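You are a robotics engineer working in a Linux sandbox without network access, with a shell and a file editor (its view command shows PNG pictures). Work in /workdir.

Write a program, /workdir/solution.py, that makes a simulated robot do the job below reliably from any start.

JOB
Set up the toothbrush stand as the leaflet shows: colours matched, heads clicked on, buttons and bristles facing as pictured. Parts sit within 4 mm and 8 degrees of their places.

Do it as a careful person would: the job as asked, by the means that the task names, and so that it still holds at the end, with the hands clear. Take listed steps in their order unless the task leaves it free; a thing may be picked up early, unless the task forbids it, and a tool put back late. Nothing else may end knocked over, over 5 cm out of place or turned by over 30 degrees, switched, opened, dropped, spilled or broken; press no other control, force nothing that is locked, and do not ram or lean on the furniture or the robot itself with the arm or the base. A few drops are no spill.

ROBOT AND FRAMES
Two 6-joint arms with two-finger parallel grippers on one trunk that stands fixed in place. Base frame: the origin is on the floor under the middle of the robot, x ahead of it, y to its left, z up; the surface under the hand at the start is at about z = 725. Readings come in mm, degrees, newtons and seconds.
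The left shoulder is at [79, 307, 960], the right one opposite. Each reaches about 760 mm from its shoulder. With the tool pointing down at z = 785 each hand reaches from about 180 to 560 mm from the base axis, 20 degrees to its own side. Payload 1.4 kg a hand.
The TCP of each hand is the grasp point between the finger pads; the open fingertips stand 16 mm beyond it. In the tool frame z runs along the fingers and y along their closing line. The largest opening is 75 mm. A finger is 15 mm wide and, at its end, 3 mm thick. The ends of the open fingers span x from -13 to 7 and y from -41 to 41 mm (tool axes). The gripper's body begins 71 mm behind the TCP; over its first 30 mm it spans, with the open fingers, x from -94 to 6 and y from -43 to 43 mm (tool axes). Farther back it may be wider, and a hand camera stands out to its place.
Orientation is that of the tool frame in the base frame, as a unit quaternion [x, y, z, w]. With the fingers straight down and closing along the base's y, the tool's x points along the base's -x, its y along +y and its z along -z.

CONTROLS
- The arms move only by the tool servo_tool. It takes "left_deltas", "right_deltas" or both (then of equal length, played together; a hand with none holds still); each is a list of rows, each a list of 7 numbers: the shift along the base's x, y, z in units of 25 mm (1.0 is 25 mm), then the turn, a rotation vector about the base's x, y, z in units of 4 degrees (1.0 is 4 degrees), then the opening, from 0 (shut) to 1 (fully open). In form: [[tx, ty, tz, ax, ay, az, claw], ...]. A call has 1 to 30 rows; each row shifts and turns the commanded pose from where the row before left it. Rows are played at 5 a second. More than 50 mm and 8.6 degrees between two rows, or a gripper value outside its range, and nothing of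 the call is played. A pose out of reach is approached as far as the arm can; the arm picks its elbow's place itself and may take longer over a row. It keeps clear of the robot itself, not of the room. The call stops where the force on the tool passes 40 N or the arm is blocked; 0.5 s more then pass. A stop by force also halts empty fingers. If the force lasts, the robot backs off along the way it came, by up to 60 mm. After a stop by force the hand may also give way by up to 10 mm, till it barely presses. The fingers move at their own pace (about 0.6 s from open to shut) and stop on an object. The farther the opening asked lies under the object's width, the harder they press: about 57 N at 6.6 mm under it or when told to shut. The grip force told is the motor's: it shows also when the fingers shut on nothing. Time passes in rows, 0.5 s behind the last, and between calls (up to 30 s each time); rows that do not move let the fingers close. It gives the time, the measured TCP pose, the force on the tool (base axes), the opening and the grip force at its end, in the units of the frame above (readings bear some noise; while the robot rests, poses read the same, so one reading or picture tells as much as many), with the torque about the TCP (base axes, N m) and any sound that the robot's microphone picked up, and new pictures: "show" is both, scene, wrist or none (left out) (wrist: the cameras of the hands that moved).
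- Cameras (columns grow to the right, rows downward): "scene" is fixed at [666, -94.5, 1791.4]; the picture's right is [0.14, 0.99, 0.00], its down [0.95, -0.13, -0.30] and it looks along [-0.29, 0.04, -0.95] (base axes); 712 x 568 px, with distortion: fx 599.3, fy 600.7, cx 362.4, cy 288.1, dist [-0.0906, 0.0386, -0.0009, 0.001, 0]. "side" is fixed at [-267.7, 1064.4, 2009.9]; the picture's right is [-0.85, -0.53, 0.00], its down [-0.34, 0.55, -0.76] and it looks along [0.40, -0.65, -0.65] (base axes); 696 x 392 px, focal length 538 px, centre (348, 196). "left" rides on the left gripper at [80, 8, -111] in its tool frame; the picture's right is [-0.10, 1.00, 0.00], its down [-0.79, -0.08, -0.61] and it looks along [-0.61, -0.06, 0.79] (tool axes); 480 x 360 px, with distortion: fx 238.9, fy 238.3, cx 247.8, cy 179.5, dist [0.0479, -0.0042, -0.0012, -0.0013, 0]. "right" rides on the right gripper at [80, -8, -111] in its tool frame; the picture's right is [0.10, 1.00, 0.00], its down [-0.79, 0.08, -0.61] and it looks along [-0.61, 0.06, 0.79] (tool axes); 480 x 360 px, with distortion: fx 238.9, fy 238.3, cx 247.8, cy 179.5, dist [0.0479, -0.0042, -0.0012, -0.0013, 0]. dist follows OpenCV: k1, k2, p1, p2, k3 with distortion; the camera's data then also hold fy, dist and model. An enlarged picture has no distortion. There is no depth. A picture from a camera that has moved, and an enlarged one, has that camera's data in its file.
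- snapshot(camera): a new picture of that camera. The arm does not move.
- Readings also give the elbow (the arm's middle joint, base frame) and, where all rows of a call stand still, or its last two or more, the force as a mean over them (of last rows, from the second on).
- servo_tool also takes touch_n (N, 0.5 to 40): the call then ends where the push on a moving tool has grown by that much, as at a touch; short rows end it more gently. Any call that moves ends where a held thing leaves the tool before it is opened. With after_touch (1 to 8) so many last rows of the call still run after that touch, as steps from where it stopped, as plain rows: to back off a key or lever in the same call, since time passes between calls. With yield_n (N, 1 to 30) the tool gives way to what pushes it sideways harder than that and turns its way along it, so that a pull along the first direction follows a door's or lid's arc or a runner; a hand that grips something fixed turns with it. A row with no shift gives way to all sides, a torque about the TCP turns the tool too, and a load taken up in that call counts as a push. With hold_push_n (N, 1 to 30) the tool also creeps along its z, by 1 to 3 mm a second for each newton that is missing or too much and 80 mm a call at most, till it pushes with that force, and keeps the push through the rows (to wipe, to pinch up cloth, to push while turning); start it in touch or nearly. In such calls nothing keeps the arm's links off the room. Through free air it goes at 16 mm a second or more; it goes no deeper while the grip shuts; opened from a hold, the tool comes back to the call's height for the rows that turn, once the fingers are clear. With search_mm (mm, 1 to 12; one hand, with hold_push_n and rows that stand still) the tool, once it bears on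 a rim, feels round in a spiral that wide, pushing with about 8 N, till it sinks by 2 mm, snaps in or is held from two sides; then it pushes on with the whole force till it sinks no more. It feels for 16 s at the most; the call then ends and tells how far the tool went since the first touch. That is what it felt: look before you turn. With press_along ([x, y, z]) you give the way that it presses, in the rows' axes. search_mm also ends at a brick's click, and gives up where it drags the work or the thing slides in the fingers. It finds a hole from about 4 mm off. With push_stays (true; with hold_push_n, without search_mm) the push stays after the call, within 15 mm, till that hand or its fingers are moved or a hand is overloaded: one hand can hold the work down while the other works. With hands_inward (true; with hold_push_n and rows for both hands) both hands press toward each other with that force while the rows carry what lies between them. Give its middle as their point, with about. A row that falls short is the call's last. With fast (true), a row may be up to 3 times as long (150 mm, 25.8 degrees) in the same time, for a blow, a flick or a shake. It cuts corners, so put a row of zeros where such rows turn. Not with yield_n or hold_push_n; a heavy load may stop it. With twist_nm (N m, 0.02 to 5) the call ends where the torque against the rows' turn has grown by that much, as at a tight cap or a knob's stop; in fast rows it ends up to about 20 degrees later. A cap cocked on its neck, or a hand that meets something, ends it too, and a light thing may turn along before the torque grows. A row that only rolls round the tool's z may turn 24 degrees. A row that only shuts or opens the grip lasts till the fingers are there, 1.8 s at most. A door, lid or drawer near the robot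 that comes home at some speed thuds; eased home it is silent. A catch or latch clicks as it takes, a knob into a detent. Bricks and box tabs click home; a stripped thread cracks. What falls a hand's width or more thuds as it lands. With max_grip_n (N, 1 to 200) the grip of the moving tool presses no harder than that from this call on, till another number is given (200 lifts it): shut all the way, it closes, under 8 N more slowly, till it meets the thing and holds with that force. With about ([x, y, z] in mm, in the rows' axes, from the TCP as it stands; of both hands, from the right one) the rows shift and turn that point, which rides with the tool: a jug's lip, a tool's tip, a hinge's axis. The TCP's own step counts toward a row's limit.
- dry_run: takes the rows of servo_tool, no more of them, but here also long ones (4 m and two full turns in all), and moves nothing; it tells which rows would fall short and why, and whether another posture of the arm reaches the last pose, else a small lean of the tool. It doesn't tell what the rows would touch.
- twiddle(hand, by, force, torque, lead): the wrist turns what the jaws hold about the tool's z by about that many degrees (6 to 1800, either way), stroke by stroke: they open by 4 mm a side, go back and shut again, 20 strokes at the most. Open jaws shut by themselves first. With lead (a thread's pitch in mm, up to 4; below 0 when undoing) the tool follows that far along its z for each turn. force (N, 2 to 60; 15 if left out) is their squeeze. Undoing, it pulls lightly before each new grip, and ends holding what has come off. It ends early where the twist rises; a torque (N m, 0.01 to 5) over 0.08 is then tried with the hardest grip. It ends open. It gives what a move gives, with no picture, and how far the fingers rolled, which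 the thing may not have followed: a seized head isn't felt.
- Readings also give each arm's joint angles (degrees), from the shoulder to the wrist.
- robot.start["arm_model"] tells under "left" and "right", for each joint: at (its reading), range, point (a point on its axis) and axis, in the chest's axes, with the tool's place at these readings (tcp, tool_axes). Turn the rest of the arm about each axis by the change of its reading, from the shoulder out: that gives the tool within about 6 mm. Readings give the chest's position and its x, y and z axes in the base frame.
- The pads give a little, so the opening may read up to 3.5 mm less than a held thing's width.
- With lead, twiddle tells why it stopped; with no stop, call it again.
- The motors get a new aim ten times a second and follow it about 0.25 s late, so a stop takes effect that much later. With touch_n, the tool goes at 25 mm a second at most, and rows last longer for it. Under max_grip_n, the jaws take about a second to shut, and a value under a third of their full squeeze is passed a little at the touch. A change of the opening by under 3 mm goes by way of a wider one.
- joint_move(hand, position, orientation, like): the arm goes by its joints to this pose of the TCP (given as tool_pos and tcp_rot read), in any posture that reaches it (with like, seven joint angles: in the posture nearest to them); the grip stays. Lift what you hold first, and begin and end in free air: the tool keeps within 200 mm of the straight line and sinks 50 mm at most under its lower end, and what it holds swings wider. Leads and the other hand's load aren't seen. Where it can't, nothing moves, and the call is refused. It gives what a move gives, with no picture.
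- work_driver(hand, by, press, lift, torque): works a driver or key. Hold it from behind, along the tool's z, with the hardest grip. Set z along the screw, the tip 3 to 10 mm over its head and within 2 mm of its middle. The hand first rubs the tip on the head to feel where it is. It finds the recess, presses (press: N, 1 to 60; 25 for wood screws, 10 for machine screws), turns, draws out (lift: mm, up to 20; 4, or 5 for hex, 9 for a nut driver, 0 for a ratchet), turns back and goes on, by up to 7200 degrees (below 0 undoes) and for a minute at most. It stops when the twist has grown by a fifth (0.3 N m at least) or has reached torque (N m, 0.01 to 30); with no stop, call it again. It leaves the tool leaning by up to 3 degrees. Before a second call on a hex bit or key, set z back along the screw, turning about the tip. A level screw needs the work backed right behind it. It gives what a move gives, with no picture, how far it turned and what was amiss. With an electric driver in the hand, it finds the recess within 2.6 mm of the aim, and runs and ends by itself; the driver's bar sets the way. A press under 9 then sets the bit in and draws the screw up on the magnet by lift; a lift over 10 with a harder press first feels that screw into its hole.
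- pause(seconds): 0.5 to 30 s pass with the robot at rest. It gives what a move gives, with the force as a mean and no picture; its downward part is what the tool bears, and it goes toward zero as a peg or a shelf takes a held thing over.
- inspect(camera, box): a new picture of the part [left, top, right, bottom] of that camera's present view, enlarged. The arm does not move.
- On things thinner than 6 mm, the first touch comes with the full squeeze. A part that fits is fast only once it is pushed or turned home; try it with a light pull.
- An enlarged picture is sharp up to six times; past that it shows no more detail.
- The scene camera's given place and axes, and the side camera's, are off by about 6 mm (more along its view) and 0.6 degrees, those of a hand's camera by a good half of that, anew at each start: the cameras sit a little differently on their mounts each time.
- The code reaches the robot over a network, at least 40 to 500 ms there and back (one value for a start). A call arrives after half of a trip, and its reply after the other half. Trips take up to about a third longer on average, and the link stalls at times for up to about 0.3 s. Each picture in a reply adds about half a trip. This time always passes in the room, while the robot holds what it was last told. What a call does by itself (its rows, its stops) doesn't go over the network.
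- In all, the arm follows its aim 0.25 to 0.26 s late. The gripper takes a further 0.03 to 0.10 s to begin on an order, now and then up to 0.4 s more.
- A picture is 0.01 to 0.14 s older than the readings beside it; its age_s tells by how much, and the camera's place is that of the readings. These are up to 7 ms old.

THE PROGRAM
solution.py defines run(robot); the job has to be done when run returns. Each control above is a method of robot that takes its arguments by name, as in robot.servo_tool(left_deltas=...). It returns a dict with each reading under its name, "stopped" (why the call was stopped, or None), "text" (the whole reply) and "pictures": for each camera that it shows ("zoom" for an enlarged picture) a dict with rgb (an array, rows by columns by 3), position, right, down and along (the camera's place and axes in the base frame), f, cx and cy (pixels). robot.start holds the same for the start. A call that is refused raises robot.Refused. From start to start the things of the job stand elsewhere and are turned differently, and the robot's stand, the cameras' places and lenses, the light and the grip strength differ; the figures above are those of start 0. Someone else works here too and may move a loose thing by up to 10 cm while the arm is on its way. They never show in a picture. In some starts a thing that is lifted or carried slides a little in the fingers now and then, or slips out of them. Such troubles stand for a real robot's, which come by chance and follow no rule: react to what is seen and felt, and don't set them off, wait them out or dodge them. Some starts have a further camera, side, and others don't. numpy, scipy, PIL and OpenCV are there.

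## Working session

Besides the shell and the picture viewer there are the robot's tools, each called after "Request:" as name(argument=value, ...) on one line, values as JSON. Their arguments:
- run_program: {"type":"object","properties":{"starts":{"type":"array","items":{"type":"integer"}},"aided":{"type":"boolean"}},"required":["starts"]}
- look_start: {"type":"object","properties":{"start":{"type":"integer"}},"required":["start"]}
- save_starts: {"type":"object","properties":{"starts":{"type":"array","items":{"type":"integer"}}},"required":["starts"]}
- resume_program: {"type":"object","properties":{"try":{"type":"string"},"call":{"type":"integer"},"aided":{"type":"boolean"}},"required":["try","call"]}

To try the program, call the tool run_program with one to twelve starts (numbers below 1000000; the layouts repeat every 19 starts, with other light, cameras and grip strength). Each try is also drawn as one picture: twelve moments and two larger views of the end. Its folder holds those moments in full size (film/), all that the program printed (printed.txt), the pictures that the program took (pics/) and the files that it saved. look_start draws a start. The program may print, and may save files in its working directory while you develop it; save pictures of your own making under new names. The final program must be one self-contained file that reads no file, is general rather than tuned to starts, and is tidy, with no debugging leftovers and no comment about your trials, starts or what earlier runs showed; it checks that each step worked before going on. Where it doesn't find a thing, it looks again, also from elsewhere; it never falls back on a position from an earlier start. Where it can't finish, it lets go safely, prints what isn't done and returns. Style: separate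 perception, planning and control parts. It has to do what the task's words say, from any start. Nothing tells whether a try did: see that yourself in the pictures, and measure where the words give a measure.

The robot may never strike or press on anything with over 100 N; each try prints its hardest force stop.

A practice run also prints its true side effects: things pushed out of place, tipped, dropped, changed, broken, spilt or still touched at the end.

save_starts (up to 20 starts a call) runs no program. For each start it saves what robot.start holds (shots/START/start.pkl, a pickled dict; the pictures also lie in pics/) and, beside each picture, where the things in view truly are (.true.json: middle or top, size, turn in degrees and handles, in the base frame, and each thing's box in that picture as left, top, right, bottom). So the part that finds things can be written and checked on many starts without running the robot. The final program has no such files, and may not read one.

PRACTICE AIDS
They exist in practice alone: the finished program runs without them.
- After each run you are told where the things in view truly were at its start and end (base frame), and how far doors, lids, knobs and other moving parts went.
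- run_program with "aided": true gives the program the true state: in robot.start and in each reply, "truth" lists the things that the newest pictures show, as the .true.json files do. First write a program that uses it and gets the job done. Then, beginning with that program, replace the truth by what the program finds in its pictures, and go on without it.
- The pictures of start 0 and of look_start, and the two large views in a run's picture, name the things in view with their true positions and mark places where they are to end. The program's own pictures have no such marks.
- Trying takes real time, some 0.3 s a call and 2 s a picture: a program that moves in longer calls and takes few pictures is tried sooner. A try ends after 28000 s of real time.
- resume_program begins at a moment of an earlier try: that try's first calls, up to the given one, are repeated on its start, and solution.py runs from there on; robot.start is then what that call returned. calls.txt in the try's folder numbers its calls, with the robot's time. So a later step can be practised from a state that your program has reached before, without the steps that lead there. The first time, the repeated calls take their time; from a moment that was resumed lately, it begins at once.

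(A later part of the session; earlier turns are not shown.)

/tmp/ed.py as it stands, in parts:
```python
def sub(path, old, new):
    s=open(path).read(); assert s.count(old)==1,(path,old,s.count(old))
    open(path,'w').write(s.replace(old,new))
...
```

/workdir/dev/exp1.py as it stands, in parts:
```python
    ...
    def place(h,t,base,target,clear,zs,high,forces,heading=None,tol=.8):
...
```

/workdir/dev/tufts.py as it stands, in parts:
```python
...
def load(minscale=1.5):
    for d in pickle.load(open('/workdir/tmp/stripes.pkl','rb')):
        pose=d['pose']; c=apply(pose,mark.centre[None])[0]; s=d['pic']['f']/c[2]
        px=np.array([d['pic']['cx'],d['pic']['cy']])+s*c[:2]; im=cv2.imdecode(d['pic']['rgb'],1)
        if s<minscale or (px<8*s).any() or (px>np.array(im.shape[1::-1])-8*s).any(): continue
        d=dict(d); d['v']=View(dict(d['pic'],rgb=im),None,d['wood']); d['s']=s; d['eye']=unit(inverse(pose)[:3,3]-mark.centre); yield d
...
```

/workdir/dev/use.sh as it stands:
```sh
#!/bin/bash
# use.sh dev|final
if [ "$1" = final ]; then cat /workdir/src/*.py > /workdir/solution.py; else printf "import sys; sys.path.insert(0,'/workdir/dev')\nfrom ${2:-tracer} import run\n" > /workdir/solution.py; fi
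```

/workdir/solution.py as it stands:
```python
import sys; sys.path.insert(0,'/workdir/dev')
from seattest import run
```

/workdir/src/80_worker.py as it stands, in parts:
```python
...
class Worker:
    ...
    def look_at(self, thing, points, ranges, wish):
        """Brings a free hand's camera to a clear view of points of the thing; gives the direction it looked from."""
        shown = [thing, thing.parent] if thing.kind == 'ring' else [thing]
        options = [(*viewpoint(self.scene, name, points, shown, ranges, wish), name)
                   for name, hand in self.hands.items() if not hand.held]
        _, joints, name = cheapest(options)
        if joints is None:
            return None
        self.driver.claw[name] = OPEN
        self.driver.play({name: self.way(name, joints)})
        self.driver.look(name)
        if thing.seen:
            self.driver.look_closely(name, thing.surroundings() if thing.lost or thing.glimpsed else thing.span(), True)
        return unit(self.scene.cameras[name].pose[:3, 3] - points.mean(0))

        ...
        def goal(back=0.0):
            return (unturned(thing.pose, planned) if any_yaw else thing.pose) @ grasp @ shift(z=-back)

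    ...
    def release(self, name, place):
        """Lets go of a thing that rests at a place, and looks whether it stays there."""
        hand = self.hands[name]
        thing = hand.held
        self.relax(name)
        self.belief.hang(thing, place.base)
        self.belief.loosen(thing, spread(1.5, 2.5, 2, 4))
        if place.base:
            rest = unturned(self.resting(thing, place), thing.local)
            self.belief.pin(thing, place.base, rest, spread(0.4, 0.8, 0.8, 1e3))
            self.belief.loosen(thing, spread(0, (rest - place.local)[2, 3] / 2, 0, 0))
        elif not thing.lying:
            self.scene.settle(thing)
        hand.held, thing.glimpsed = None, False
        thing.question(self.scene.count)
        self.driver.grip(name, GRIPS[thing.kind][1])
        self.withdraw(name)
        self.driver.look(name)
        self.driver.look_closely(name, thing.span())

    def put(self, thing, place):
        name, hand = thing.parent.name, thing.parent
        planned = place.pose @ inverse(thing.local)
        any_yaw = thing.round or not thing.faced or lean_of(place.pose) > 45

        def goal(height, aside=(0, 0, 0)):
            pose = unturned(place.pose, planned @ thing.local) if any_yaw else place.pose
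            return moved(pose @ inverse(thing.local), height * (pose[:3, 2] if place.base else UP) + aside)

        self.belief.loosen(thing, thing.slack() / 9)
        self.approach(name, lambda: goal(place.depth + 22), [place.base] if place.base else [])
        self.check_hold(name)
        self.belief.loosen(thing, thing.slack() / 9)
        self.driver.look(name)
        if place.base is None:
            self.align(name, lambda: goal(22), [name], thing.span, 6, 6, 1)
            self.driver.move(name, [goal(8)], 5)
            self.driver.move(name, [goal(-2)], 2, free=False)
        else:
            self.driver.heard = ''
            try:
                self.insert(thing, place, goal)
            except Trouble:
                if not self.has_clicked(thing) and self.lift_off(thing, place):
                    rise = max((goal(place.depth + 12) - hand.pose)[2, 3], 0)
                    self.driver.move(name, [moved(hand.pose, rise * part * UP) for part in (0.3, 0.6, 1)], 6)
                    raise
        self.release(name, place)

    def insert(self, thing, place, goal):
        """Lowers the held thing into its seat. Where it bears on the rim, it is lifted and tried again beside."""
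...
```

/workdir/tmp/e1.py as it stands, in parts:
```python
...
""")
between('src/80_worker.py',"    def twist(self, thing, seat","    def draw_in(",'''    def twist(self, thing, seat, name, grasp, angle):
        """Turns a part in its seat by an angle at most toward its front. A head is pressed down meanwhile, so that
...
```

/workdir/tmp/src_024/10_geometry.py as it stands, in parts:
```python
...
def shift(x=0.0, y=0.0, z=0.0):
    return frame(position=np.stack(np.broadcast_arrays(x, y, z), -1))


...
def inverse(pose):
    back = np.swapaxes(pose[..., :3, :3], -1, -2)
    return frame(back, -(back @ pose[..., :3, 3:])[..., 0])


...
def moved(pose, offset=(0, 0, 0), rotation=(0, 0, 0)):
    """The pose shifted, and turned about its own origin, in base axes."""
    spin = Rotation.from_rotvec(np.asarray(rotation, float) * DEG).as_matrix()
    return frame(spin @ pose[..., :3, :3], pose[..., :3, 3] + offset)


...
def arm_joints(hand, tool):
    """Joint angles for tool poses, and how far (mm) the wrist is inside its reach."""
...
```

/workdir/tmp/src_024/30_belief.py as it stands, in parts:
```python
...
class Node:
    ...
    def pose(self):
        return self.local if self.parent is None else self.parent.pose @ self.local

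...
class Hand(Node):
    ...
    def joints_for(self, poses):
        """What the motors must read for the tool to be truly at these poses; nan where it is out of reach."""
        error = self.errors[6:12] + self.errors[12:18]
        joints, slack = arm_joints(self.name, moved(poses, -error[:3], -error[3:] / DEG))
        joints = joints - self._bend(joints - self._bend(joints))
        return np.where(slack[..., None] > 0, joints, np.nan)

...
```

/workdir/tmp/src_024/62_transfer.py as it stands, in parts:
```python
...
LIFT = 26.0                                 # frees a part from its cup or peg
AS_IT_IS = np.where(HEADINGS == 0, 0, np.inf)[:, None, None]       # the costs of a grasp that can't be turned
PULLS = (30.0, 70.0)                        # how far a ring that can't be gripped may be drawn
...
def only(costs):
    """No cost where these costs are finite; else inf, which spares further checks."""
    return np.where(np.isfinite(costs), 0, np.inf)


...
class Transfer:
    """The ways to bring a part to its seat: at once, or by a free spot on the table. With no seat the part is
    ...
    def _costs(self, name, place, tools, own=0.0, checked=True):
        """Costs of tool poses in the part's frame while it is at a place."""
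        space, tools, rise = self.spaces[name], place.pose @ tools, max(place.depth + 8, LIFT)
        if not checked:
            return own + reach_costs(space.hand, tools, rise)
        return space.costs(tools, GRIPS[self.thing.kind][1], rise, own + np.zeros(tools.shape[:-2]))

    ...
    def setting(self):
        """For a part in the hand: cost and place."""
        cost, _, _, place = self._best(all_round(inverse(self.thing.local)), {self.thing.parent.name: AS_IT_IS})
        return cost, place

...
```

```bash
cd /workdir && dev/use.sh final; for r in 201 204 205 206; do echo == $r; grep -h "WEAK\|LIFT OFF\|EXPECT\|LET FALL\|TROUBLE\|TWIST\|FOUND\|PUT.*head\|OVER" runs/025_start$r/log.txt | cut -c1-230; done
```

```text
== 201
[0 0s] WEAK {np.str_('second head'): 1, np.str_('first head'): 2} OVER {'purple handle', 'dispenser'}
[124 202s] LET FALL purple handle
[126 205s] TROUBLE in insert : the purple handle has slipped
[128 207s] LIFT OFF free True rel [-7.  -3.  73.1] rot [ 0.2 -0.3 -0.1] sd [5.7 3.  2.4] 3.9 [490.  83. 754.] lean0 y0 {'centre': [486.0, 85.0, 755.0], 'yaw': 0.0, 'tilt': 0, 'foot_top_z': [725.0, 785.0]}
[130 209s] EXPECT purple handle True
[253 386s] TROUBLE in move : a pose is out of the right arm's reach
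[255 388s] TROUBLE in way : a pose is out of the right arm's reach
[258 389s] TROUBLE in move : a pose is out of the right arm's reach
[261 391s] TROUBLE in move : a pose is out of the right arm's reach
[320 471s] LIFT OFF free False rel [-0.2 -1.3  4.8] rot [ 0.2 -0.2  0.5] sd [2.6 2.8 1.6] 5.4 [371.  81. 812.] lean1 y-2 {'centre': [368.0, 84.0, 811.0], 'yaw': -2.0, 'tilt': 1, 'foot_top_z': [737.0, 885.0]}
[327 479s]   PUT first head rel [-0.2 -0.   4.8] rot [-0.4 -0.8  3.9] sd [0.2 0.4 0.8] 2.5  {'centre': [368.0, 82.0, 908.0], 'yaw': 3.0, 'tilt': 1, 'foot_top_z': [872.0, 944.0]}
[328 479s] TWIST first head 0.2 right by -3.9 hd83 t20 at[371.  81. 896.] {'centre': [368.0, 82.0, 908.0], 'yaw': 3.0, 'tilt': 1, 'foot_top_z': [872.0, 944.0]}
[351 519s]   PUT first head rel [0.1 0.  0.1] rot [ 0.1 -0.1  1.1] sd [0.2 0.3 0.5] 2.2  {'centre': [368.0, 82.0, 903.0], 'yaw': 0.0, 'tilt': 0, 'foot_top_z': [867.0, 938.0]}
[398 582s] LIFT OFF free False rel [ 3.2 -1.8  1.2] rot [-1.5  0.1 -0.2] sd [2.5 2.8 1.4] 5.4 [425.  81. 811.] lean1 y-1 {'centre': [424.0, 84.0, 811.0], 'yaw': -1.0, 'tilt': 1, 'foot_top_z': [737.0, 886.0]}
[405 592s]   PUT second head rel [-0.  -0.1 -0.2] rot [-0.4 -0.2  1. ] sd [0.2 0.4 0.4] 2.5  {'centre': [424.0, 83.0, 903.0], 'yaw': 1.0, 'tilt': 1, 'foot_top_z': [867.0, 938.0]}
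[504 731s]   PUT third head rel [-0.  -0.1 -0. ] rot [-0.  -0.2  0.4] sd [0.2 0.3 0.3] 4.9  {'centre': [479.0, 82.0, 903.0], 'yaw': 5.0, 'tilt': 1, 'foot_top_z': [867.0, 939.0]}
[546 800s] LET FALL dispenser
[548 803s] TROUBLE in insert : the dispenser has slipped
[550 805s] LIFT OFF free True rel [-12.5   1.4  71.3] rot [ 0.4 -0.  -0.1] sd [5.5 2.  2.4] 2.6 [489.  83. 754.] lean0 y1 {'centre': [486.0, 85.0, 755.0], 'yaw': 0.0, 'tilt': 0, 'foot_top_z': [725.0, 785.0]}
[552 807s] EXPECT dispenser True
[610 918s] TWIST third head 0.6 left by -5.5 hd-75 t20 at[481.  85. 892.] {'centre': [479.0, 82.0, 903.0], 'yaw': 5.0, 'tilt': 1, 'foot_top_z': [867.0, 939.0]}
[629 956s]   PUT third head rel [ 0.   0.2 -0.3] rot [0.7 0.  0.2] sd [0.2 0.3 0.4] 5.7  {'centre': [479.0, 83.0, 903.0], 'yaw': -1.0, 'tilt': 0, 'foot_top_z': [867.0, 938.0]}
== 204
[0 0s] WEAK {np.str_('third head'): 1, np.str_('second head'): 2} OVER {'dispenser', 'green ring'}
[172 308s] LET FALL green ring
[173 309s] TROUBLE in insert : the green ring has slipped
[175 311s] LIFT OFF free True rel [-1.8  2.  38.1] rot [ 0.4 -0.6  0.3] sd [1.9 1.3 2.2] 4.2 [442.  55. 811.] lean0 y-44 {'centre': [452.0, 57.0, 811.0], 'yaw': -45.0, 'tilt': 0, 'foot_top_z': [737.0, 885.0]}
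[177 314s] EXPECT green ring True
[181 319s] FOUND green ring [442.  55. 863.] lean0 y-45 {'centre': [452.0, 56.0, 863.0], 'yaw': 39.0, 'tilt': 0, 'foot_top_z': [859.0, 867.0]}
[312 534s]   PUT first head rel [ 0.1 -0.3 -0.4] rot [-0.2  0.  -0.3] sd [0.2 0.3 0.3] 1.8  {'centre': [449.0, 54.0, 903.0], 'yaw': -45.0, 'tilt': 1, 'foot_top_z': [867.0, 938.0]}
[351 600s] LIFT OFF free False rel [ 1.6 -1.9  1.1] rot [-0.8  0.6 -0.2] sd [2.6 2.7 1.3] 5.5 [482.  16. 811.] lean0 y-45 {'centre': [491.0, 17.0, 811.0], 'yaw': -48.0, 'tilt': 1, 'foot_top_z': [737.0, 885.0]}
[357 607s]   PUT second head rel [-0.1 -0.1  6.1] rot [-0.1  0.1  0.8] sd [0.2 0.4 0.4] 2.3  {'centre': [489.0, 15.0, 909.0], 'yaw': -45.0, 'tilt': 0, 'foot_top_z': [873.0, 945.0]}
[358 607s] TWIST second head 0.3 right by -0.9 hd45 t30 at[480.  14. 898.] {'centre': [489.0, 15.0, 909.0], 'yaw': -45.0, 'tilt': 0, 'foot_top_z': [873.0, 945.0]}
[382 646s]   PUT second head rel [-0.1  0.1 -0.2] rot [0.1 0.1 0.9] sd [0.2 0.3 0.3] 2.3  {'centre': [489.0, 15.0, 903.0], 'yaw': -46.0, 'tilt': 0, 'foot_top_z': [867.0, 938.0]}
[425 709s] LIFT OFF free True rel [ 2.   9.2 30.4] rot [ 2.5 -1.   0.2] sd [1.4 2.3 2.3] 3.6 [520. -23. 812.] lean0 y-45 {'centre': [529.0, -22.0, 811.0], 'yaw': -45.0, 'tilt': 0, 'foot_top_z': [737.0, 885.0]}
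[448 733s] LIFT OFF free False rel [1.3 1.6 6.3] rot [1.  0.2 0.2] sd [2.7 2.7 1.3] 5.8 [520. -23. 812.] lean0 y-45 {'centre': [531.0, -21.0, 811.0], 'yaw': -45.0, 'tilt': 1, 'foot_top_z': [737.0, 885.0]}
[455 744s]   PUT third head rel [-0.  -0.1 -0.5] rot [0.2 0.4 1.7] sd [0.2 0.4 0.4] 2.3  {'centre': [528.0, -24.0, 903.0], 'yaw': -43.0, 'tilt': 1, 'foot_top_z': [867.0, 938.0]}
[487 810s] LET FALL dispenser
[489 813s] TROUBLE in insert : the dispenser has slipped
[491 815s] LIFT OFF free True rel [-24.9 -22.   57.7] rot [-1.  -2.8  0.6] sd [4.7 3.3 2.1] 3.4 [526. -29. 754.] lean0 y-45 {'centre': [534.0, -28.0, 755.0], 'yaw': -45.0, 'tilt': 0, 'foot_top_z': [725.0, 785.0]}
[493 818s] EXPECT dispenser False
[494 818s] EXPECT dispenser False
[499 828s] OVER dispenser [561. -63. 795.] lean0 y-1 {'centre': [568.0, -62.0, 795.0], 'yaw': -45.0, 'tilt': 0, 'foot_top_z': [737.0, 853.0]}
[500 828s] FOUND dispenser [560. -62. 795.] lean0 y-1 {'centre': [568.0, -62.0, 795.0], 'yaw': -45.0, 'tilt': 0, 'foot_top_z': [737.0, 853.0]}
== 205
[0 0s] WEAK {np.str_('first head'): 1, np.str_('third head'): 2} OVER {'green handle', 'beaker'}
[48 93s] LET FALL green handle
[50 97s] TROUBLE in insert : the green handle has slipped
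[52 99s] LIFT OFF free True rel [-2.9 -4.6 80.6] rot [ 0.9 -1.  -0.4] sd [4.2 5.  2.4] 2.4 [ 431. -100.  754.] lean0 y-76 {'centre': [440.0, -96.0, 755.0], 'yaw': -76.0, 'tilt': 0, 'foot_top_z': [725.0, 785.0]}
[54 102s] EXPECT green handle True
[294 583s] LIFT OFF free False rel [ 0.7 -3.5  5.1] rot [ 0.3 -0.4 -0.2] sd [2.6 2.6 1.4] 5.4 [404.  14. 811.] lean0 y-76 {'centre': [409.0, 17.0, 811.0], 'yaw': -75.0, 'tilt': 1, 'foot_top_z': [737.0, 885.0]}
[301 594s]   PUT first head rel [-0.   0.   0.2] rot [-0.6  0.1 -0.1] sd [0.2 0.3 0.5] 2.3  {'centre': [407.0, 17.0, 903.0], 'yaw': -75.0, 'tilt': 0, 'foot_top_z': [867.0, 938.0]}
[350 686s]   PUT second head rel [-0.1 -0.  -0.2] rot [-0.   0.2  4.8] sd [0.2 0.3 0.4] 2.0  {'centre': [421.0, -36.0, 903.0], 'yaw': -70.0, 'tilt': 0, 'foot_top_z': [867.0, 938.0]}
[351 686s] TWIST second head 0.3 right by -4.7 hd19 t20 at[416. -39. 892.] {'centre': [421.0, -36.0, 903.0], 'yaw': -70.0, 'tilt': 0, 'foot_top_z': [867.0, 938.0]}
[372 721s]   PUT second head rel [-0.1 -0.1 -0.1] rot [0.  0.2 0.9] sd [0.2 0.3 0.4] 2.2  {'centre': [421.0, -36.0, 903.0], 'yaw': -74.0, 'tilt': 0, 'foot_top_z': [867.0, 938.0]}
[413 796s] LIFT OFF free False rel [-0.2  0.2  3.2] rot [-1.  -0.3 -0. ] sd [2.6 2.9 1.8] 4.8 [430. -94. 812.] lean1 y-75 {'centre': [437.0, -89.0, 811.0], 'yaw': -75.0, 'tilt': 0, 'foot_top_z': [737.0, 885.0]}
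[420 805s]   PUT third head rel [-0.  -0.2  5.3] rot [-0.1 -0.2  0.8] sd [0.2 0.4 0.7] 2.3  {'centre': [435.0, -90.0, 908.0], 'yaw': -74.0, 'tilt': 0, 'foot_top_z': [873.0, 944.0]}
[421 805s] TWIST third head 0.1 right by -0.8 hd15 t20 at[430. -93. 897.] {'centre': [435.0, -90.0, 908.0], 'yaw': -74.0, 'tilt': 0, 'foot_top_z': [873.0, 944.0]}
[440 842s]   PUT third head rel [-0.  -0.1 -0. ] rot [-0.   0.1  0.7] sd [0.2 0.3 0.5] 2.2  {'centre': [435.0, -90.0, 903.0], 'yaw': -75.0, 'tilt': 0, 'foot_top_z': [867.0, 938.0]}
[478 925s] LIFT OFF free True rel [ 7.7 -4.5 36.9] rot [-1.6  0.   1.3] sd [5.9 2.9 2.7] 3.8 [ 433. -100.  754.] lean0 y-76 {'centre': [440.0, -96.0, 755.0], 'yaw': -76.0, 'tilt': 0, 'foot_top_z': [725.0, 785.0]}
[482 930s] TROUBLE in align : the work has shifted
[484 936s] LIFT OFF free True rel [-6.2  7.8 22.4] rot [ 2.1  3.2 -0.7] sd [5.2 2.7 2.1] 5.6 [ 433. -100.  754.] lean0 y-76 {'centre': [440.0, -96.0, 755.0], 'yaw': -76.0, 'tilt': 0, 'foot_top_z': [725.0, 785.0]}
[496 956s] LIFT OFF free True rel [-0.8  3.3 27.2] rot [ 0.3 -0.8  1. ] sd [5.1 2.6 2. ] 5.7 [ 433. -100.  754.] lean0 y-76 {'centre': [440.0, -96.0, 755.0], 'yaw': -76.0, 'tilt': 0, 'foot_top_z': [725.0, 785.0]}
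[543 1057s] LET FALL beaker
[545 1062s] TROUBLE in insert : the beaker has slipped
[547 1065s] LIFT OFF free True rel [-11.2   5.5 101.9] rot [ 0.8 -0.7 -0.8] sd [4.3 1.9 2.3] 2.7 [ 433. -100.  754.] lean0 y-76 {'centre': [440.0, -96.0, 755.0], 'yaw': -76.0, 'tilt': 0, 'foot_top_z': [725.0, 785.0]}
[549 1068s] EXPECT beaker True
[550 1068s] EXPECT beaker True
[555 1091s] OVER beaker [ 459. -210.  775.] lean1 y-72 {'centre': [467.0, -205.0, 775.0], 'yaw': 42.0, 'tilt': 0, 'foot_top_z': [737.0, 813.0]}
[555 1091s] FOUND beaker [ 459. -210.  775.] lean1 y-72 {'centre': [467.0, -205.0, 775.0], 'yaw': 42.0, 'tilt': 0, 'foot_top_z': [737.0, 813.0]}
== 206
[0 0s] WEAK {np.str_('third head'): 1, np.str_('second head'): 2} OVER {'beaker', 'purple handle'}
[132 250s] LIFT OFF free True rel [ 1.6  2.1 29. ] rot [ 0.7 -0.5  0.5] sd [4.8 4.3 2.3] 8.1 [548. -37. 755.] lean0 y-59 {'centre': [555.0, -34.0, 755.0], 'yaw': -59.0, 'tilt': 0, 'foot_top_z': [725.0, 785.0]}
[202 383s] LET FALL purple handle
[204 387s] TROUBLE in insert : the purple handle has slipped
[206 390s] LIFT OFF free True rel [ -7.1 -17.2  76.4] rot [ 1.2 -0.  -0.6] sd [2.6 5.9 2.3] 2.4 [548. -37. 755.] lean0 y-59 {'centre': [555.0, -34.0, 755.0], 'yaw': -59.0, 'tilt': 0, 'foot_top_z': [725.0, 785.0]}
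[208 392s] EXPECT purple handle True
[398 717s]   PUT first head rel [-0.1 -0.3 -0.5] rot [-0.5  0.3  1.5] sd [0.2 0.3 0.4] 2.1  {'centre': [492.0, 65.0, 903.0], 'yaw': -57.0, 'tilt': 0, 'foot_top_z': [867.0, 938.0]}
[449 807s] LIFT OFF free False rel [ 0.1 -3.7  6.1] rot [ 0.2 -0.3  0.3] sd [2.7 2.7 1.3] 5.4 [516.  17. 812.] lean0 y-60 {'centre': [522.0, 19.0, 811.0], 'yaw': -59.0, 'tilt': 0, 'foot_top_z': [737.0, 885.0]}
[456 817s]   PUT second head rel [-0.  -0.1  5.2] rot [-0.1  0.1  0.8] sd [0.2 0.4 0.5] 2.2  {'centre': [520.0, 17.0, 908.0], 'yaw': -58.0, 'tilt': 1, 'foot_top_z': [873.0, 944.0]}
[457 817s] TWIST second head 0.2 right by -0.8 hd31 t30 at[513.  14. 898.] {'centre': [520.0, 17.0, 908.0], 'yaw': -58.0, 'tilt': 1, 'foot_top_z': [873.0, 944.0]}
[479 859s]   PUT second head rel [-0.  -0.1 -0.1] rot [-0.2 -0.3  0.6] sd [0.2 0.3 0.4] 2.3  {'centre': [520.0, 18.0, 903.0], 'yaw': -58.0, 'tilt': 0, 'foot_top_z': [867.0, 938.0]}
[528 942s] LIFT OFF free False rel [ 1.7 -4.7  1.8] rot [-0.5  0.1 -0.2] sd [2.7 2.6 1.4] 5.4 [544. -30. 812.] lean0 y-59 {'centre': [550.0, -29.0, 811.0], 'yaw': -58.0, 'tilt': 1, 'foot_top_z': [737.0, 885.0]}
[535 955s]   PUT third head rel [ 0.  -0.   0.1] rot [-0.4  0.2 -0.3] sd [0.2 0.4 0.4] 2.4  {'centre': [548.0, -30.0, 903.0], 'yaw': -58.0, 'tilt': 0, 'foot_top_z': [867.0, 938.0]}
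[601 1105s] LET FALL beaker
[603 1109s] TROUBLE in insert : the beaker has slipped
[605 1111s] LIFT OFF free True rel [-28.5  10.6  91.8] rot [ 0.1  0.7 -1.4] sd [4.3 2.1 2.2] 2.6 [548. -37. 755.] lean0 y-59 {'centre': [555.0, -34.0, 755.0], 'yaw': -59.0, 'tilt': 0, 'foot_top_z': [725.0, 785.0]}
[607 1114s] EXPECT beaker False
[612 1122s] EXPECT beaker False
[618 1158s] OVER beaker [ 604. -120.  763.] lean89 y-175 {'centre': [614.0, -130.0, 775.0], 'yaw': 21.0, 'tilt': 0, 'foot_top_z': [737.0, 813.0]}
[623 1171s] FOUND beaker [ 606. -134.  775.] lean0 y2 {'centre': [614.0, -130.0, 775.0], 'yaw': 21.0, 'tilt': 0, 'foot_top_z': [737.0, 813.0]}
```

```bash
cd /workdir && awk -F'[][ ]' '$2>=232 && $2<=290' runs/025_start201/log.txt | grep -v "  see " | cut -c1-230; sed -n 1,135p src/60_reach.py
```

```text
[232 354s]   PUT orange ring rel [-0.  -0.2 -0.3] rot [ 0.   0.  -0.7] sd [0.4 0.2 0.3] 5.0  {'centre': [424.0, 85.0, 863.0], 'yaw': 67.0, 'tilt': 0, 'foot_top_z': [859.0, 867.0]}
[233 354s] PLAN purple ring 1.8 right hd1 t30 at[ 577. -350.  744.] 0s 
[238 361s]     aligned [0.7 1.1 2.1] [-0.6 -0.3  0.1] 
[240 364s]     aligned [ 0.2  0.8 -1.2] [ 0.1 -0.1  0.1] 
[246 368s]     aligned [-1.1 -0.4 -1.6] [ 0.1  0.2 -0.1] 
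[247 369s]   gripped purple ring w 17.3 in hand 
[249 371s]   lifted hd0 t31 at[-2.  0. 19.] plan hd0 t30 at[-4.  0. 18.] {'centre': [575.0, -345.0, 754.0], 'yaw': 54.0, 'tilt': 0, 'foot_top_z': [750.0, 758.0]}
[249 371s]   set 0.3 ('purple handle', 'hd41 t31 at[480.  82. 879.]', 40) 0s
[253 386s] TROUBLE in move : a pose is out of the right arm's reach
[253 386s] Trouble: a pose is out of the right arm's reach.
[253 386s] STATE 253
[255 388s]   set 0.3 ('purple handle', 'hd40 t31 at[480.  82. 879.]', 40) 0s
[255 388s] TROUBLE in way : a pose is out of the right arm's reach
[255 388s] Trouble: a pose is out of the right arm's reach.
[255 388s] STATE 255
[257 389s]   set 0.3 ('purple handle', 'hd40 t31 at[480.  82. 879.]', 40) 0s
[258 389s] TROUBLE in move : a pose is out of the right arm's reach
[258 389s] Trouble: a pose is out of the right arm's reach.
[258 389s] STATE 258
[260 391s]   set 0.3 ('purple handle', 'hd40 t31 at[480.  81. 879.]', 40) 0s
[261 391s] TROUBLE in move : a pose is out of the right arm's reach
[261 391s] Trouble: a pose is out of the right arm's reach.
[261 391s] STATE 261
[263 393s]   set 4.4 (None, 'hd40 t30 at[373. -47. 745.]', 40) 2s
[269 405s]     move rel [-0.3  1.2 22.2] rot [-0.1 -0.  -0.2] sd [2.2 2.  0.9] 4.3 push -0.0 F [0.7, -0.1, 0.9] 
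[270 405s]     aligned [ 1.6 -0.3 -0.6] [-0.2  0.2 -0.1] rel [-1.   1.3 22.6] rot [ 0.  -0.2  0. ] sd [2.1 2.  0.8] 4.0
[271 407s]     move rel [0.1 0.1 7.8] rot [-0.1  0.1  0. ] sd [2.2 2.  0.9] 4.0 push -0.0 F [0.4, -0.3, 0.0] 
[272 409s]     move rel [ 2.5  0.3 -0.5] rot [-0.  -0.4 -0.2] sd [2.2 2.1 0.9] 4.0 push -0.0 F [-1.1, -0.7, 0.8] 
[277 413s]   PUT purple ring rel [4.2 1.  0. ] rot [-0.  -0.  -0.6] sd [1.8 1.7 0.2] 4.6  {'centre': [374.0, -38.0, 729.0], 'yaw': 94.0, 'tilt': 0, 'foot_top_z': [725.0, 733.0]}
[277 413s] PLAN first head 0.7 right hd-1 t20 at[ 546. -156.  758.] 0s 
[282 422s]     aligned [-0.6 -0.5 -2.1] [-0.2  0.4 -0.4] 
[284 425s]     aligned [-0.3 -0.4  1.5] [-0.1  0.1  0.1] 
[286 426s]     aligned [-0.2 -1.  -0.2] [-0.1  0.2  0.1] 
[287 428s]   gripped first head w 12.0 in hand [-0.8  0.5  0.5]
[289 430s]   lifted hd80 t20 at[ 0.  0. 24.] plan hd80 t20 at[-0. -1. 24.] {'centre': [540.0, -152.0, 792.0], 'yaw': -77.0, 'tilt': 0, 'foot_top_z': [757.0, 828.0]}
[289 430s]   set 0.2 ('green handle', 'hd79 t20 at[373.  83. 892.]', 0) 0s
# =====================================================================
# Planning, part 1: clearances, grasps and ways through the air.
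# =====================================================================

FAR = 25.0                                  # clearances are not told apart beyond this
ROOM = 18.0                                 # with less clearance the hand only moves straight and slowly
GRACE = 2.2                                 # mm and degrees by which margins may shrink once a part is in the hand
STRAIGHT_ELBOW = np.arctan2(FOREARM[1], FOREARM[0]) / DEG - 90
HEADINGS, TILTS = np.arange(0, 360, 10), np.arange(-90, 91, 10)
BACK_OFF = 45.0
LEVERS = np.array([9, 8, 6, 4, 3, 2])        # about how many mm the hand moves for a degree of each joint
OPEN, SHUT = 75.0, 0.0
# For each kind: width, opening for the approach, place of the axis along the pads, heights of the fingertips.
GRIPS = {'handle': (27, 41, 0, (54, 72, 92)), 'dispenser': (28, 42, 0, (44, 62, 82)),
         'beaker': (50, 66, 0, (32, 46, 58)), 'head': (13.6, 28, 11, (7.5,)), 'ring': (18, 32, 15, (1.8,)),
         'stand': (37.4, 52, 10, (STAND_FLOOR + 5, STAND_FLOOR + 11))}


def distances(points, solid, poses):
    """For each pose of a solid, its distance from the nearest of the points."""
    result, reach = np.full(len(poses), FAR), solid.radius + FAR
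    if len(poses):
        centres = apply(poses, solid.centre[None])[:, 0]
        points = points[((points > centres.min(0) - reach) & (points < centres.max(0) + reach)).all(1)]
        for first in range(0, len(poses), 400):
            rows, columns = np.nonzero(cdist(centres[first:first + 400], points) < reach)
            rows += first
            local = np.einsum('ni,nij->nj', points[columns] - poses[rows, :3, 3], poses[rows, :3, :3])
            np.minimum.at(result, rows, (local @ solid.bounds[:, :3].T + solid.bounds[:, 3]).max(1))
    return result


def cloud_of(placed):
    return np.vstack([np.zeros((0, 3))] + [apply(pose, solid.cloud) for solid, pose in placed])


def clearance(points, placed, floor=TABLE_Z):
    """How far solids at stacks of poses stay from the points and the floor. Fingertips may come 3 mm closer."""
    return np.min([np.minimum(distances(points, solid, poses), apply(poses, solid.points)[..., 2].min(1) - floor)
                   + 3 * (solid.colour == 'dark' and solid.traced) for solid, poses in placed], axis=0)


def strain(joints, grace=0.0):
    """Cost of a posture: it grows toward the joints' ends and the straight elbow, and is inf too near them."""
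    low = np.maximum(JOINT_LOW, np.where(np.arange(6) == 2, STRAIGHT_ELBOW + 8, -180))
    room = np.minimum(joints - low, JOINT_HIGH - joints).min(-1) + grace
    cost = np.square(np.maximum(1 - room / 20, 0)) + np.square(joints[..., 4:] / (90, 150)).sum(-1)
    return np.where(room > 3, cost, np.inf)


def crowding(gaps):
    return np.where(gaps > 4, 2 * np.square(np.maximum(1 - gaps / 16, 0)), np.inf)


def all_round(tools):
    """Tool poses in a thing's frame, turned about its axis through the headings."""
    return turn('z', HEADINGS)[:, None, None] @ tools


def tilted_grasps(kind, tilts):
    """Tool poses in a thing's frame, by tilt and height, with the thing's axis between the pads."""
    _, _, along, heights = GRIPS[kind]
    across = (1 + 3.6 * np.clip(tilts / 25, -1, 1)) * along / 15
    poses = turn('y', 180 - tilts) @ shift(-across, 0, -along)
    lowest = apply(poses, FINGERTIP)[..., 2].min(1)
    return shift(z=np.array(heights) - lowest[:, None]) @ poses[:, None]


@functools.cache
def grasps(kind):
    return all_round(tilted_grasps(kind, TILTS))


def lying_grasps(thing):
    """Tool poses in a fallen part's frame that come from above and keep the fingertips off what it lies on."""
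    tilts, rolls = np.reshape(np.meshgrid(np.r_[-150:-20:10, 30:160:10], (-20, -10, 0, 10, 20)), (2, -1))
    pose, (_, opening, along, _) = thing.pose, GRIPS[thing.kind]
    headings = turn('z', np.arctan2(-pose[2, 1], -pose[2, 0]) / DEG + rolls + np.where(tilts < 0, 180, 0))
    tools = headings[:, None] @ tilted_grasps(thing.kind, tilts)
    inward = (headings[:, :3, 0] * np.sign(tilts)[:, None])[:, None]
    tips = apply(tools, np.vstack([(FINGERTIP + (0, opening / 2, 0)) * (1, side, 1) for side in (-1, 1)]))
    floor = max(TABLE_Z, apply(pose, thing.solids[0].points)[:, 2].min())
    back = ((floor + 2 - pose[2, 3] - tips @ pose[2, :3]).max(-1) / -(inward @ pose[2, :3])).clip(-along / 3, None)
    past_axis = (tips * inward[:, :, None]).sum(-1).max(-1) - back
    return (frame(position=-back[..., None] * inward) @ tools)[past_axis > 3.5][None]


def retreats(tools, rise=None):
    """The poses along which the open hand comes and goes; with rise, also those of the lift."""
    poses = [tools @ shift(z=-back) for back in (0, BACK_OFF / 2, BACK_OFF)]
    return poses + ([] if rise is None else [shift(z=rise) @ tools])


def hand_gaps(points, tools, opening):
    """How far the open hand stays from the points while it comes and goes."""
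    return np.min([clearance(points, [(solid, poses) for solid in hand_solids('left')[:3]]
                             + placed_fingers(poses, opening), -np.inf) for poses in retreats(tools)], axis=0)


def own_costs(kind, faced, tools):
    """Cost of grasps all round a thing: the hand must clear it, and the fingers its button or bristles."""
    width, opening, *_ = GRIPS[kind]
    solids = Thing(kind, COLOURS[0] if kind in ('handle', 'ring') else None).solids
    body = cloud_of([(solid, np.eye(4)) for solid in (solids[:-1] if kind in FRONTS else solids)])
    gaps = hand_gaps(body, tools[0].reshape(-1, 4, 4), opening + 2).reshape(tools.shape[1:3])
    costs = np.where(gaps > 3, 0, np.inf) + np.zeros(tools.shape[:3])
    if kind in FRONTS:
        least = {'handle': 0.5, 'head': -2.6}[kind]
        gaps = np.min([distances(solids[-1].cloud, *item) for item in
                       placed_fingers(tools.reshape(-1, 4, 4), width - 2)], axis=0).reshape(costs.shape)
        gaps = gaps if faced else gaps.min(0)
        costs += np.where(gaps > least, 0.3 * np.maximum(1 - (gaps - least) / 3, 0), np.inf)
    tilts = np.arctan2(-tools[..., 2, 0], -tools[..., 2, 2]) / DEG
    return costs + (1.0 if kind in ('head', 'ring') else 0.5) * np.minimum(np.square((tilts - 18) / 28), 4)


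@functools.cache
def grasp_costs(kind, faced):
    return own_costs(kind, faced, grasps(kind))


def reach_costs(hand, tools, rise):
    """What it takes to reach grasps at these tool poses, to come and go and to lift, if nothing is in the way."""
    return np.maximum(*(strain(hand.joints_for(poses)) for poses in (tools, shift(z=rise) @ tools)))


class Space:
    """The room in which one arm moves: the things and the other arm, but for the given ones."""

    def __init__(self, scene, name, *but):
        self.hand, self.inland = scene.hands[name], scene.inland
        self.grace = GRACE if self.hand.held else 0.0
        self.points = cloud_of([item for node in (*scene.known(), scene.hands[OTHER[name]])
                                if not any(node.rides_on(left_out) for left_out in (self.hand, *but))
                                for item in node.placed()] + [(SHELF, np.eye(4))])
```

```bash
cd /workdir && sed -n '/^def arm_joints/,/^def /p' src/*.py; sed -n '/^def unturned/,/^def /p' src/*.py; cat > tmp/t253.py <<'E'
import sys; sys.path.insert(0,'/workdir/dev')
from harness import *
for n in (253,255,258,261):
    j=pickle.load(open(f'/workdir/runs/025_start201/state_{n}.pkl','rb')); th=j.things['purple ring']; h=th.parent
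    c,pl=Transfer(j.scene,th,j.seats[th]).setting(); print(n,c,h.pose[:3,3],h.joints)
    for z in (0,14,26,34,40,48,60):
        p=moved(pl.pose@inverse(th.local),z*UP); print('  ',z,h.joints_for(p),arm_joints('right',p))
E
python tmp/t253.py
```

```text
def arm_joints(hand, tool):
    """Joint angles for tool poses, and how far (mm) the wrist is inside its reach."""
    centre = tool[..., :3, 3] - HAND[1] * tool[..., :3, 0] - HAND[0] * tool[..., :3, 2] - ARM_BASE[hand]
    yaw = np.arctan2(centre[..., 1], centre[..., 0]) / DEG
    wrist = turn('z', -yaw) @ tool @ turn('y', -90)
    pitch = np.arctan2(-wrist[..., 2, 0], wrist[..., 0, 0])
    swing = np.arcsin(np.clip(wrist[..., 1, 0], -1, 1))
    roll = np.arctan2(-wrist[..., 1, 2], wrist[..., 1, 1])
    out = norm(centre[..., :2]) - SHOULDER - WRIST * np.cos(pitch)
    up = centre[..., 2] + WRIST * np.sin(pitch)
    span, forearm = np.hypot(out, up), np.hypot(*FOREARM)
    rise = np.arctan2(up, out) + np.arccos(np.clip(
        (UPPER_ARM ** 2 + span ** 2 - forearm ** 2) / (2 * UPPER_ARM * span), -1, 1))
    slope = np.arctan2(FOREARM[1], FOREARM[0]) - np.arctan2(up - UPPER_ARM * np.sin(rise),
                                                            out - UPPER_ARM * np.cos(rise))
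    shoulder = np.pi / 2 - rise
    joints = np.stack([yaw * DEG, shoulder, slope - shoulder, pitch - slope, swing, roll], -1) / DEG
    return wrap(joints), UPPER_ARM + forearm - span


def tool_pose(position, heading, tilt):
def unturned(pose, like):
    """The pose, turned about its own z so as to lie nearest to another."""
    return pose @ turn('z', yaw_of(inverse(pose) @ like))


def lean_of(pose):
253 0.31709962343918285 [506.6   29.09 925.57] [ 35.72  56.84 -54.59  61.52  -0.13   2.59]
   0 [ 41.5   58.51 -46.83  51.31  -0.55   3.37] (array([ 42.61,  52.98, -36.74,  43.08,  -1.7 ,   1.58]), np.float64(30.3493807812103))
   14 [ 41.5   59.03 -51.02  54.97  -0.55   3.37] (array([ 42.61,  52.9 , -39.78,  46.2 ,  -1.7 ,   1.58]), np.float64(25.90152550503541))
   26 [ 41.5   60.01 -55.64  58.62  -0.55   3.37] (array([ 42.61,  53.06, -42.81,  49.06,  -1.7 ,   1.58]), np.float64(21.805331272123738))
   34 [ 41.5   61.13 -59.67  61.52  -0.55   3.37] (array([ 42.61,  53.32, -45.1 ,  51.1 ,  -1.7 ,   1.58]), np.float64(18.93239261469853))
   40 [ 41.5   62.48 -63.71  64.21  -0.55   3.37] (array([ 42.61,  53.6 , -47.  ,  52.72,  -1.7 ,   1.58]), np.float64(16.704448301384843))
   48 [nan nan nan nan nan nan] (array([ 42.61,  54.14, -49.83,  55.01,  -1.7 ,   1.58]), np.float64(13.637789352648156))
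   60 [nan nan nan nan nan nan] (array([ 42.61,  55.42, -55.  ,  58.9 ,  -1.7 ,   1.58]), np.float64(8.836014731030616))
255 0.3027340559113383 [506.87  28.93 925.48] [ 35.74  56.99 -54.87  61.69  -0.29   2.52]
   0 [ 41.51  58.41 -46.65  51.19  -0.58   3.41] (array([ 42.62,  52.93, -36.65,  43.01,  -1.72,   1.61]), np.float64(30.482596046662195))
   14 [ 41.51  58.93 -50.81  54.84  -0.58   3.41] (array([ 42.62,  52.85, -39.68,  46.12,  -1.72,   1.61]), np.float64(26.034467164996443))
   26 [ 41.51  59.88 -55.38  58.46  -0.58   3.41] (array([ 42.62,  53.01, -42.7 ,  48.98,  -1.72,   1.61]), np.float64(21.937966153666423))
   34 [ 41.51  60.97 -59.35  61.33  -0.58   3.41] (array([ 42.62,  53.26, -44.99,  51.02,  -1.72,   1.61]), np.float64(19.064787923891174))
   40 [ 41.51  62.27 -63.28  63.97  -0.58   3.41] (array([ 42.62,  53.55, -46.88,  52.63,  -1.72,   1.61]), np.float64(16.836646350105354))
   48 [nan nan nan nan nan nan] (array([ 42.62,  54.08, -49.71,  54.92,  -1.72,   1.61]), np.float64(13.769701884197332))
   60 [nan nan nan nan nan nan] (array([ 42.62,  55.34, -54.84,  58.8 ,  -1.72,   1.61]), np.float64(8.967453157181751))
258 0.29895722347012754 [506.62  29.3  925.59] [ 35.73  56.89 -54.69  61.55  -0.14   2.59]
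   0 [ 41.55  58.34 -46.6   51.3   -0.72   3.35] (array([ 42.67,  52.85, -36.59,  43.12,  -1.86,   1.56]), np.float64(30.574150861826126))
   14 [ 41.55  58.86 -50.77  54.95  -0.72   3.35] (array([ 42.67,  52.77, -39.63,  46.23,  -1.86,   1.56]), np.float64(26.113146665118563))
   26 [ 41.55  59.81 -55.35  58.58  -0.72   3.35] (array([ 42.67,  52.93, -42.65,  49.09,  -1.86,   1.56]), np.float64(22.005755550885056))
   34 [ 41.55  60.91 -59.32  61.45  -0.72   3.35] (array([ 42.67,  53.18, -44.94,  51.13,  -1.86,   1.56]), np.float64(19.125399784993647))
   40 [ 41.55  62.21 -63.26  64.09  -0.72   3.35] (array([ 42.67,  53.47, -46.84,  52.74,  -1.86,   1.56]), np.float64(16.891921228700937))
   48 [nan nan nan nan nan nan] (array([ 42.67,  54.  , -49.66,  55.03,  -1.86,   1.56]), np.float64(13.817925299020317))
   60 [nan nan nan nan nan nan] (array([ 42.67,  55.26, -54.8 ,  58.91,  -1.86,   1.56]), np.float64(9.005244465362523))
261 0.3110129734484275 [506.6   29.28 925.71] [ 35.73  56.88 -54.71  61.55  -0.13   2.59]
   0 [ 41.57  58.38 -46.76  51.52  -0.79   3.36] (array([ 42.69,  52.85, -36.69,  43.31,  -1.92,   1.57]), np.float64(30.426390915160823))
   14 [ 41.57  58.91 -50.96  55.19  -0.79   3.36] (array([ 42.69,  52.78, -39.74,  46.43,  -1.92,   1.57]), np.float64(25.955830048474354))
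   26 [ 41.57  59.89 -55.6   58.85  -0.79   3.36] (array([ 42.69,  52.95, -42.78,  49.3 ,  -1.92,   1.57]), np.float64(21.840479878880615))
   34 [ 41.57  61.02 -59.64  61.75  -0.79   3.36] (array([ 42.69,  53.21, -45.08,  51.35,  -1.92,   1.57]), np.float64(18.9549399323123))
   40 [ 41.57  62.38 -63.69  64.45  -0.79   3.36] (array([ 42.69,  53.5 , -46.99,  52.96,  -1.92,   1.57]), np.float64(16.71763806359428))
   48 [nan nan nan nan nan nan] (array([ 42.69,  54.05, -49.83,  55.26,  -1.92,   1.57]), np.float64(13.638631559209557))
   60 [nan nan nan nan nan nan] (array([ 42.69,  55.33, -55.02,  59.17,  -1.92,   1.57]), np.float64(8.818623037362329))
```

```bash
cd /workdir && python - <<'E'
import sys; sys.path.insert(0,'dev')
from ed import *
W='src/80_worker.py'; T='src/62_transfer.py'
sub(T,"""AS_IT_IS =""","""HOVER = 22.0                                # so far over the entry of its place a part's way through the air ends
AS_IT_IS =""")
sub(T,"""        if not checked:
            return own + reach""","""        if place.base:
            own = own + only(space.hand.joints_for(shift(z=place.depth + HOVER + 6 - space.grace) @ tools)[..., 0])
        if not checked:
            return own + reach""")
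sub(W,"goal(place.depth + 22)","goal(place.depth + HOVER)")
sub(W,"lambda: goal(22)","lambda: goal(HOVER)")
sub(W,"if thing.kind == 'ring' else [thing]","if thing.kind in ('ring', 'beaker') else [thing]")
E
python tmp/t253.py | grep -v "^  "; awk -F'[][ ]' '$2>=462 && $2<=515' runs/025_start205/log.txt | grep -v "  see " | cut -c1-200; sed -n '/^def viewpoint/,$p' src/60_reach.py
```

```text
253 5.030706479856314 [506.6   29.09 925.57] [ 35.72  56.84 -54.59  61.52  -0.13   2.59]
255 5.031769768819693 [506.87  28.93 925.48] [ 35.74  56.99 -54.87  61.69  -0.29   2.52]
258 4.99864313881888 [506.62  29.3  925.59] [ 35.73  56.89 -54.69  61.55  -0.14   2.59]
261 4.972151435704621 [506.6   29.28 925.71] [ 35.73  56.88 -54.71  61.55  -0.13   2.59]
[465 904s]     move rel [ 0.1 -1.7 38.9] rot [-0.3 -0.4 -0.1] sd [4.2 2.  1.8] 3.0 push -0.0 F [-0.8, 0.3, 2.2] 
[467 907s]     move rel [-0.6 -1.6 38.2] rot [-0.3 -0.4  0.3] sd [4.2 2.  1.8] 3.0 push -0.0 F [-3.3, -0.2, 3.4] 
[469 910s]     move rel [ 0.1 -1.9 37.5] rot [-0.7 -0.8  0.1] sd [4.2 2.  1.9] 3.0 push -0.0 F [-2.4, 1.6, 4.5] 
[471 913s]     move rel [ 0.6 -2.2 37.1] rot [-0.4 -1.   0.3] sd [4.2 2.  1.9] 3.0 push -0.0 F [-2.7, 1.8, 5.0] 
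[473 915s]     move rel [ 0.7 -2.2 37. ] rot [-0.7 -0.7  0.2] sd [4.2 2.  1.9] 3.0 push -0.0 F [-4.7, 0.9, 5.8] 
[474 915s]     aligned [-0.6  1.2 -8.4] [ 0.1  1.  -0.2] rel [ 0.8 -2.1 37.9] rot [-0.6 -0.8  0.2] sd [4.2 2.  1.9] 3.0
[475 919s]     move rel [ 2.9 -3.6 36. ] rot [-1.  -1.   0.8] sd [4.2 2.  1.9] 3.0 push -0.0 F [-4.6, 3.4, 9.1] 
[476 921s]     move rel [ 5.4 -4.5 35.2] rot [-1.3 -1.4  0.9] sd [4.2 2.1 1.9] 3.0 push 2.5 F [-3.7, 1.0, 9.9] 
[478 925s]     move rel [ 7.7 -4.5 36.9] rot [-1.6  0.   1.3] sd [4.2 2.1 1.9] 3.0 push -0.0 F [-2.9, 3.1, 3.9] 
[478 925s] LIFT OFF free True rel [ 7.7 -4.5 36.9] rot [-1.6  0.   1.3] sd [5.9 2.9 2.7] 3.8 [ 433. -100.  754.] lean0 y-76 {'centre': [440.0, -96.0, 755.0], 'yaw': -76.0, 'tilt': 0, 'foot_top_z': [72
[479 927s]     move rel [ 6.9 -4.4 36.6] rot [-1.6  0.2  1.2] sd [5.9 2.9 2.7] 3.8 push -0.0 F [-1.9, 2.0, 4.4] 
[481 930s]     move rel [-4.5  0.8  9. ] rot [ 0.3  3.4 -0.4] sd [1.7 1.  1. ] 5.7 push -0.0 F [1.7, -1.3, -1.5] 
[482 930s] TROUBLE in align : the work has shifted
[484 936s]     move rel [-6.2  7.8 22.4] rot [ 2.1  3.2 -0.7] sd [1.7 1.1 1.1] 5.1 push -0.0 F [-0.4, 2.2, -0.8] 
[484 936s] LIFT OFF free True rel [-6.2  7.8 22.4] rot [ 2.1  3.2 -0.7] sd [5.2 2.7 2.1] 5.6 [ 433. -100.  754.] lean0 y-76 {'centre': [440.0, -96.0, 755.0], 'yaw': -76.0, 'tilt': 0, 'foot_top_z': [72
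[485 938s]     move rel [-7.2 20.5 25.4] rot [ 5.7  2.9 -0.8] sd [5.2 2.7 2.1] 5.6 push -0.0 F [-0.9, -0.6, -0.8] 
[485 938s] Trouble: the work has shifted.
[485 938s] STATE 485
[487 939s]   set 0.8 ('stand', 'hd14 t73 at[ 444. -147.  829.]', 110) 0s
[491 947s]     move rel [-1.2  0.6 31.5] rot [0.1 0.  0.6] sd [1.5 0.6 0.5] 5.6 push -0.0 F [0.0, 0.4, -0.4] 
[492 947s]     aligned [ 0.3 -0.2 -2.6] [ 0.  -0.5  0.1] rel [-0.8  0.8 32.1] rot [0.3 0.4 1.3] sd [1.5 0.6 0.6] 5.2
[493 951s]     move rel [-0.1  0.6 20.4] rot [ 0.1 -0.2  1. ] sd [1.5 0.7 0.7] 5.2 push -0.0 F [-1.7, 0.5, 1.0] 
[494 953s]     move rel [-0.4  0.3 19.1] rot [ 0.1 -0.3  1.2] sd [1.5 0.7 0.7] 5.2 push 2.5 F [-1.7, 0.4, 3.7] 
[496 956s]     move rel [-0.8  3.3 27.2] rot [ 0.3 -0.8  1. ] sd [1.6 0.8 0.8] 5.2 push -0.0 F [0.1, -0.7, -1.4] 
[496 956s] LIFT OFF free True rel [-0.8  3.3 27.2] rot [ 0.3 -0.8  1. ] sd [5.1 2.6 2. ] 5.7 [ 433. -100.  754.] lean0 y-76 {'centre': [440.0, -96.0, 755.0], 'yaw': -76.0, 'tilt': 0, 'foot_top_z': [72
[497 958s]     move rel [-1.   0.6 29.5] rot [ 0.  -0.2  1. ] sd [5.1 2.6 2. ] 5.7 push -0.0 F [0.2, 0.0, 0.1] 
[499 960s]     move rel [-0.3  0.4 28.9] rot [-0.1  0.   1.2] sd [1.7 0.9 0.8] 5.5 push -0.0 F [0.7, -0.5, -0.9] 
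[500 960s]     aligned [-0.2 -0.6 -0.4] [ 0.1 -0.1  0.3] rel [ 0.3  0.4 29.9] rot [-0.   0.1  1. ] sd [1.6 0.9 0.8] 5.4
[501 964s]     move rel [ 0.1 -0.5 19. ] rot [-0.  -0.2  1.4] sd [1.6 1.  0.9] 5.4 push -0.0 F [-0.9, 0.0, 1.2] 
[502 966s]     move rel [ 0.1 -0.2 18. ] rot [-0.1 -0.4  1.7] sd [1.7 1.  0.9] 5.4 push 2.5 F [-2.3, -0.9, 2.8] 
[503 968s]     move rel [ 0.9 -0.7 17.4] rot [-0.6 -1.5  2.2] sd [1.7 1.  0.9] 5.4 push -0.0 F [-3.2, 0.9, 4.6] 
[504 970s]     move rel [ 0.2 -0.2 16.5] rot [-0.3 -1.5  1.9] sd [1.7 1.  1. ] 5.4 push 3.0 F [-2.3, 0.6, 4.8] 
[505 972s]     move rel [-1.6  1.2 -1.6] rot [0.4 0.4 1.2] sd [1.7 1.1 1.1] 5.4 push 6.0 F [-0.4, -0.2, 5.5] 
[510 978s]   PUT dispenser rel [-0.4 -0.8  0.8] rot [-0.  -0.3  5.8] sd [0.3 0.2 0.2] 4.3  {'centre': [452.0, -142.0, 795.0], 'yaw': -20.0, 'tilt': 0, 'foot_top_z': [737.0, 853.0]}
[511 978s] PLAN beaker 0.1 right hd-10 t20 at[ 590. -372.  800.] 1s 
def viewpoint(scene, name, points, shown, ranges, wish):
    """Cost and joint angles for a hand's camera to see points on the shown things, from a distance within the ranges.
    wish gives the cost of each direction from the points to the camera."""
    hand, mount, random = scene.hands[name], scene.cameras[name].local, np.random.default_rng(scene.count)
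    azimuth, slope, distance = random.uniform((-180, 12, ranges[0]), (180, 90, ranges[1]), (6000, 3)).T
    sight = tool_pose((0, 0, 0), azimuth, 90 - slope)[:, :3, 2]
    tools = tool_pose((0, 0, 0), azimuth + random.normal(0, 18, 6000), 90 - slope - 38 + random.normal(0, 14, 6000))
    tools[:, :3, 3] = points.mean(0) - distance[:, None] * sight - tools[:, :3, :3] @ mount[:3, 3]
    joints = hand.joints_for(tools)
    costs = strain(joints) + wish(-sight) + distance / 300 + np.nan_to_num(norm((joints - hand.joints) * LEVERS)) / 1500
    order, best = np.argsort(costs)[:min(500, np.isfinite(costs).sum())], (np.inf, None)
    if not len(order):
        return best
    placed = scene.solids(hand, *shown)
    for index in order[Space(scene, name).gaps(joints[order], OPEN) > FAR - 1][:60]:
        if costs[index] < best[0]:
            share = scene.clear_share(name, tools[index] @ mount, points, placed + hand.placed(joints[index], OPEN)[2:])
            if share > 0.25:
                best = min(best, (costs[index] + 4 * (1 - share), joints[index]), key=lambda option: option[0])
    return best
```

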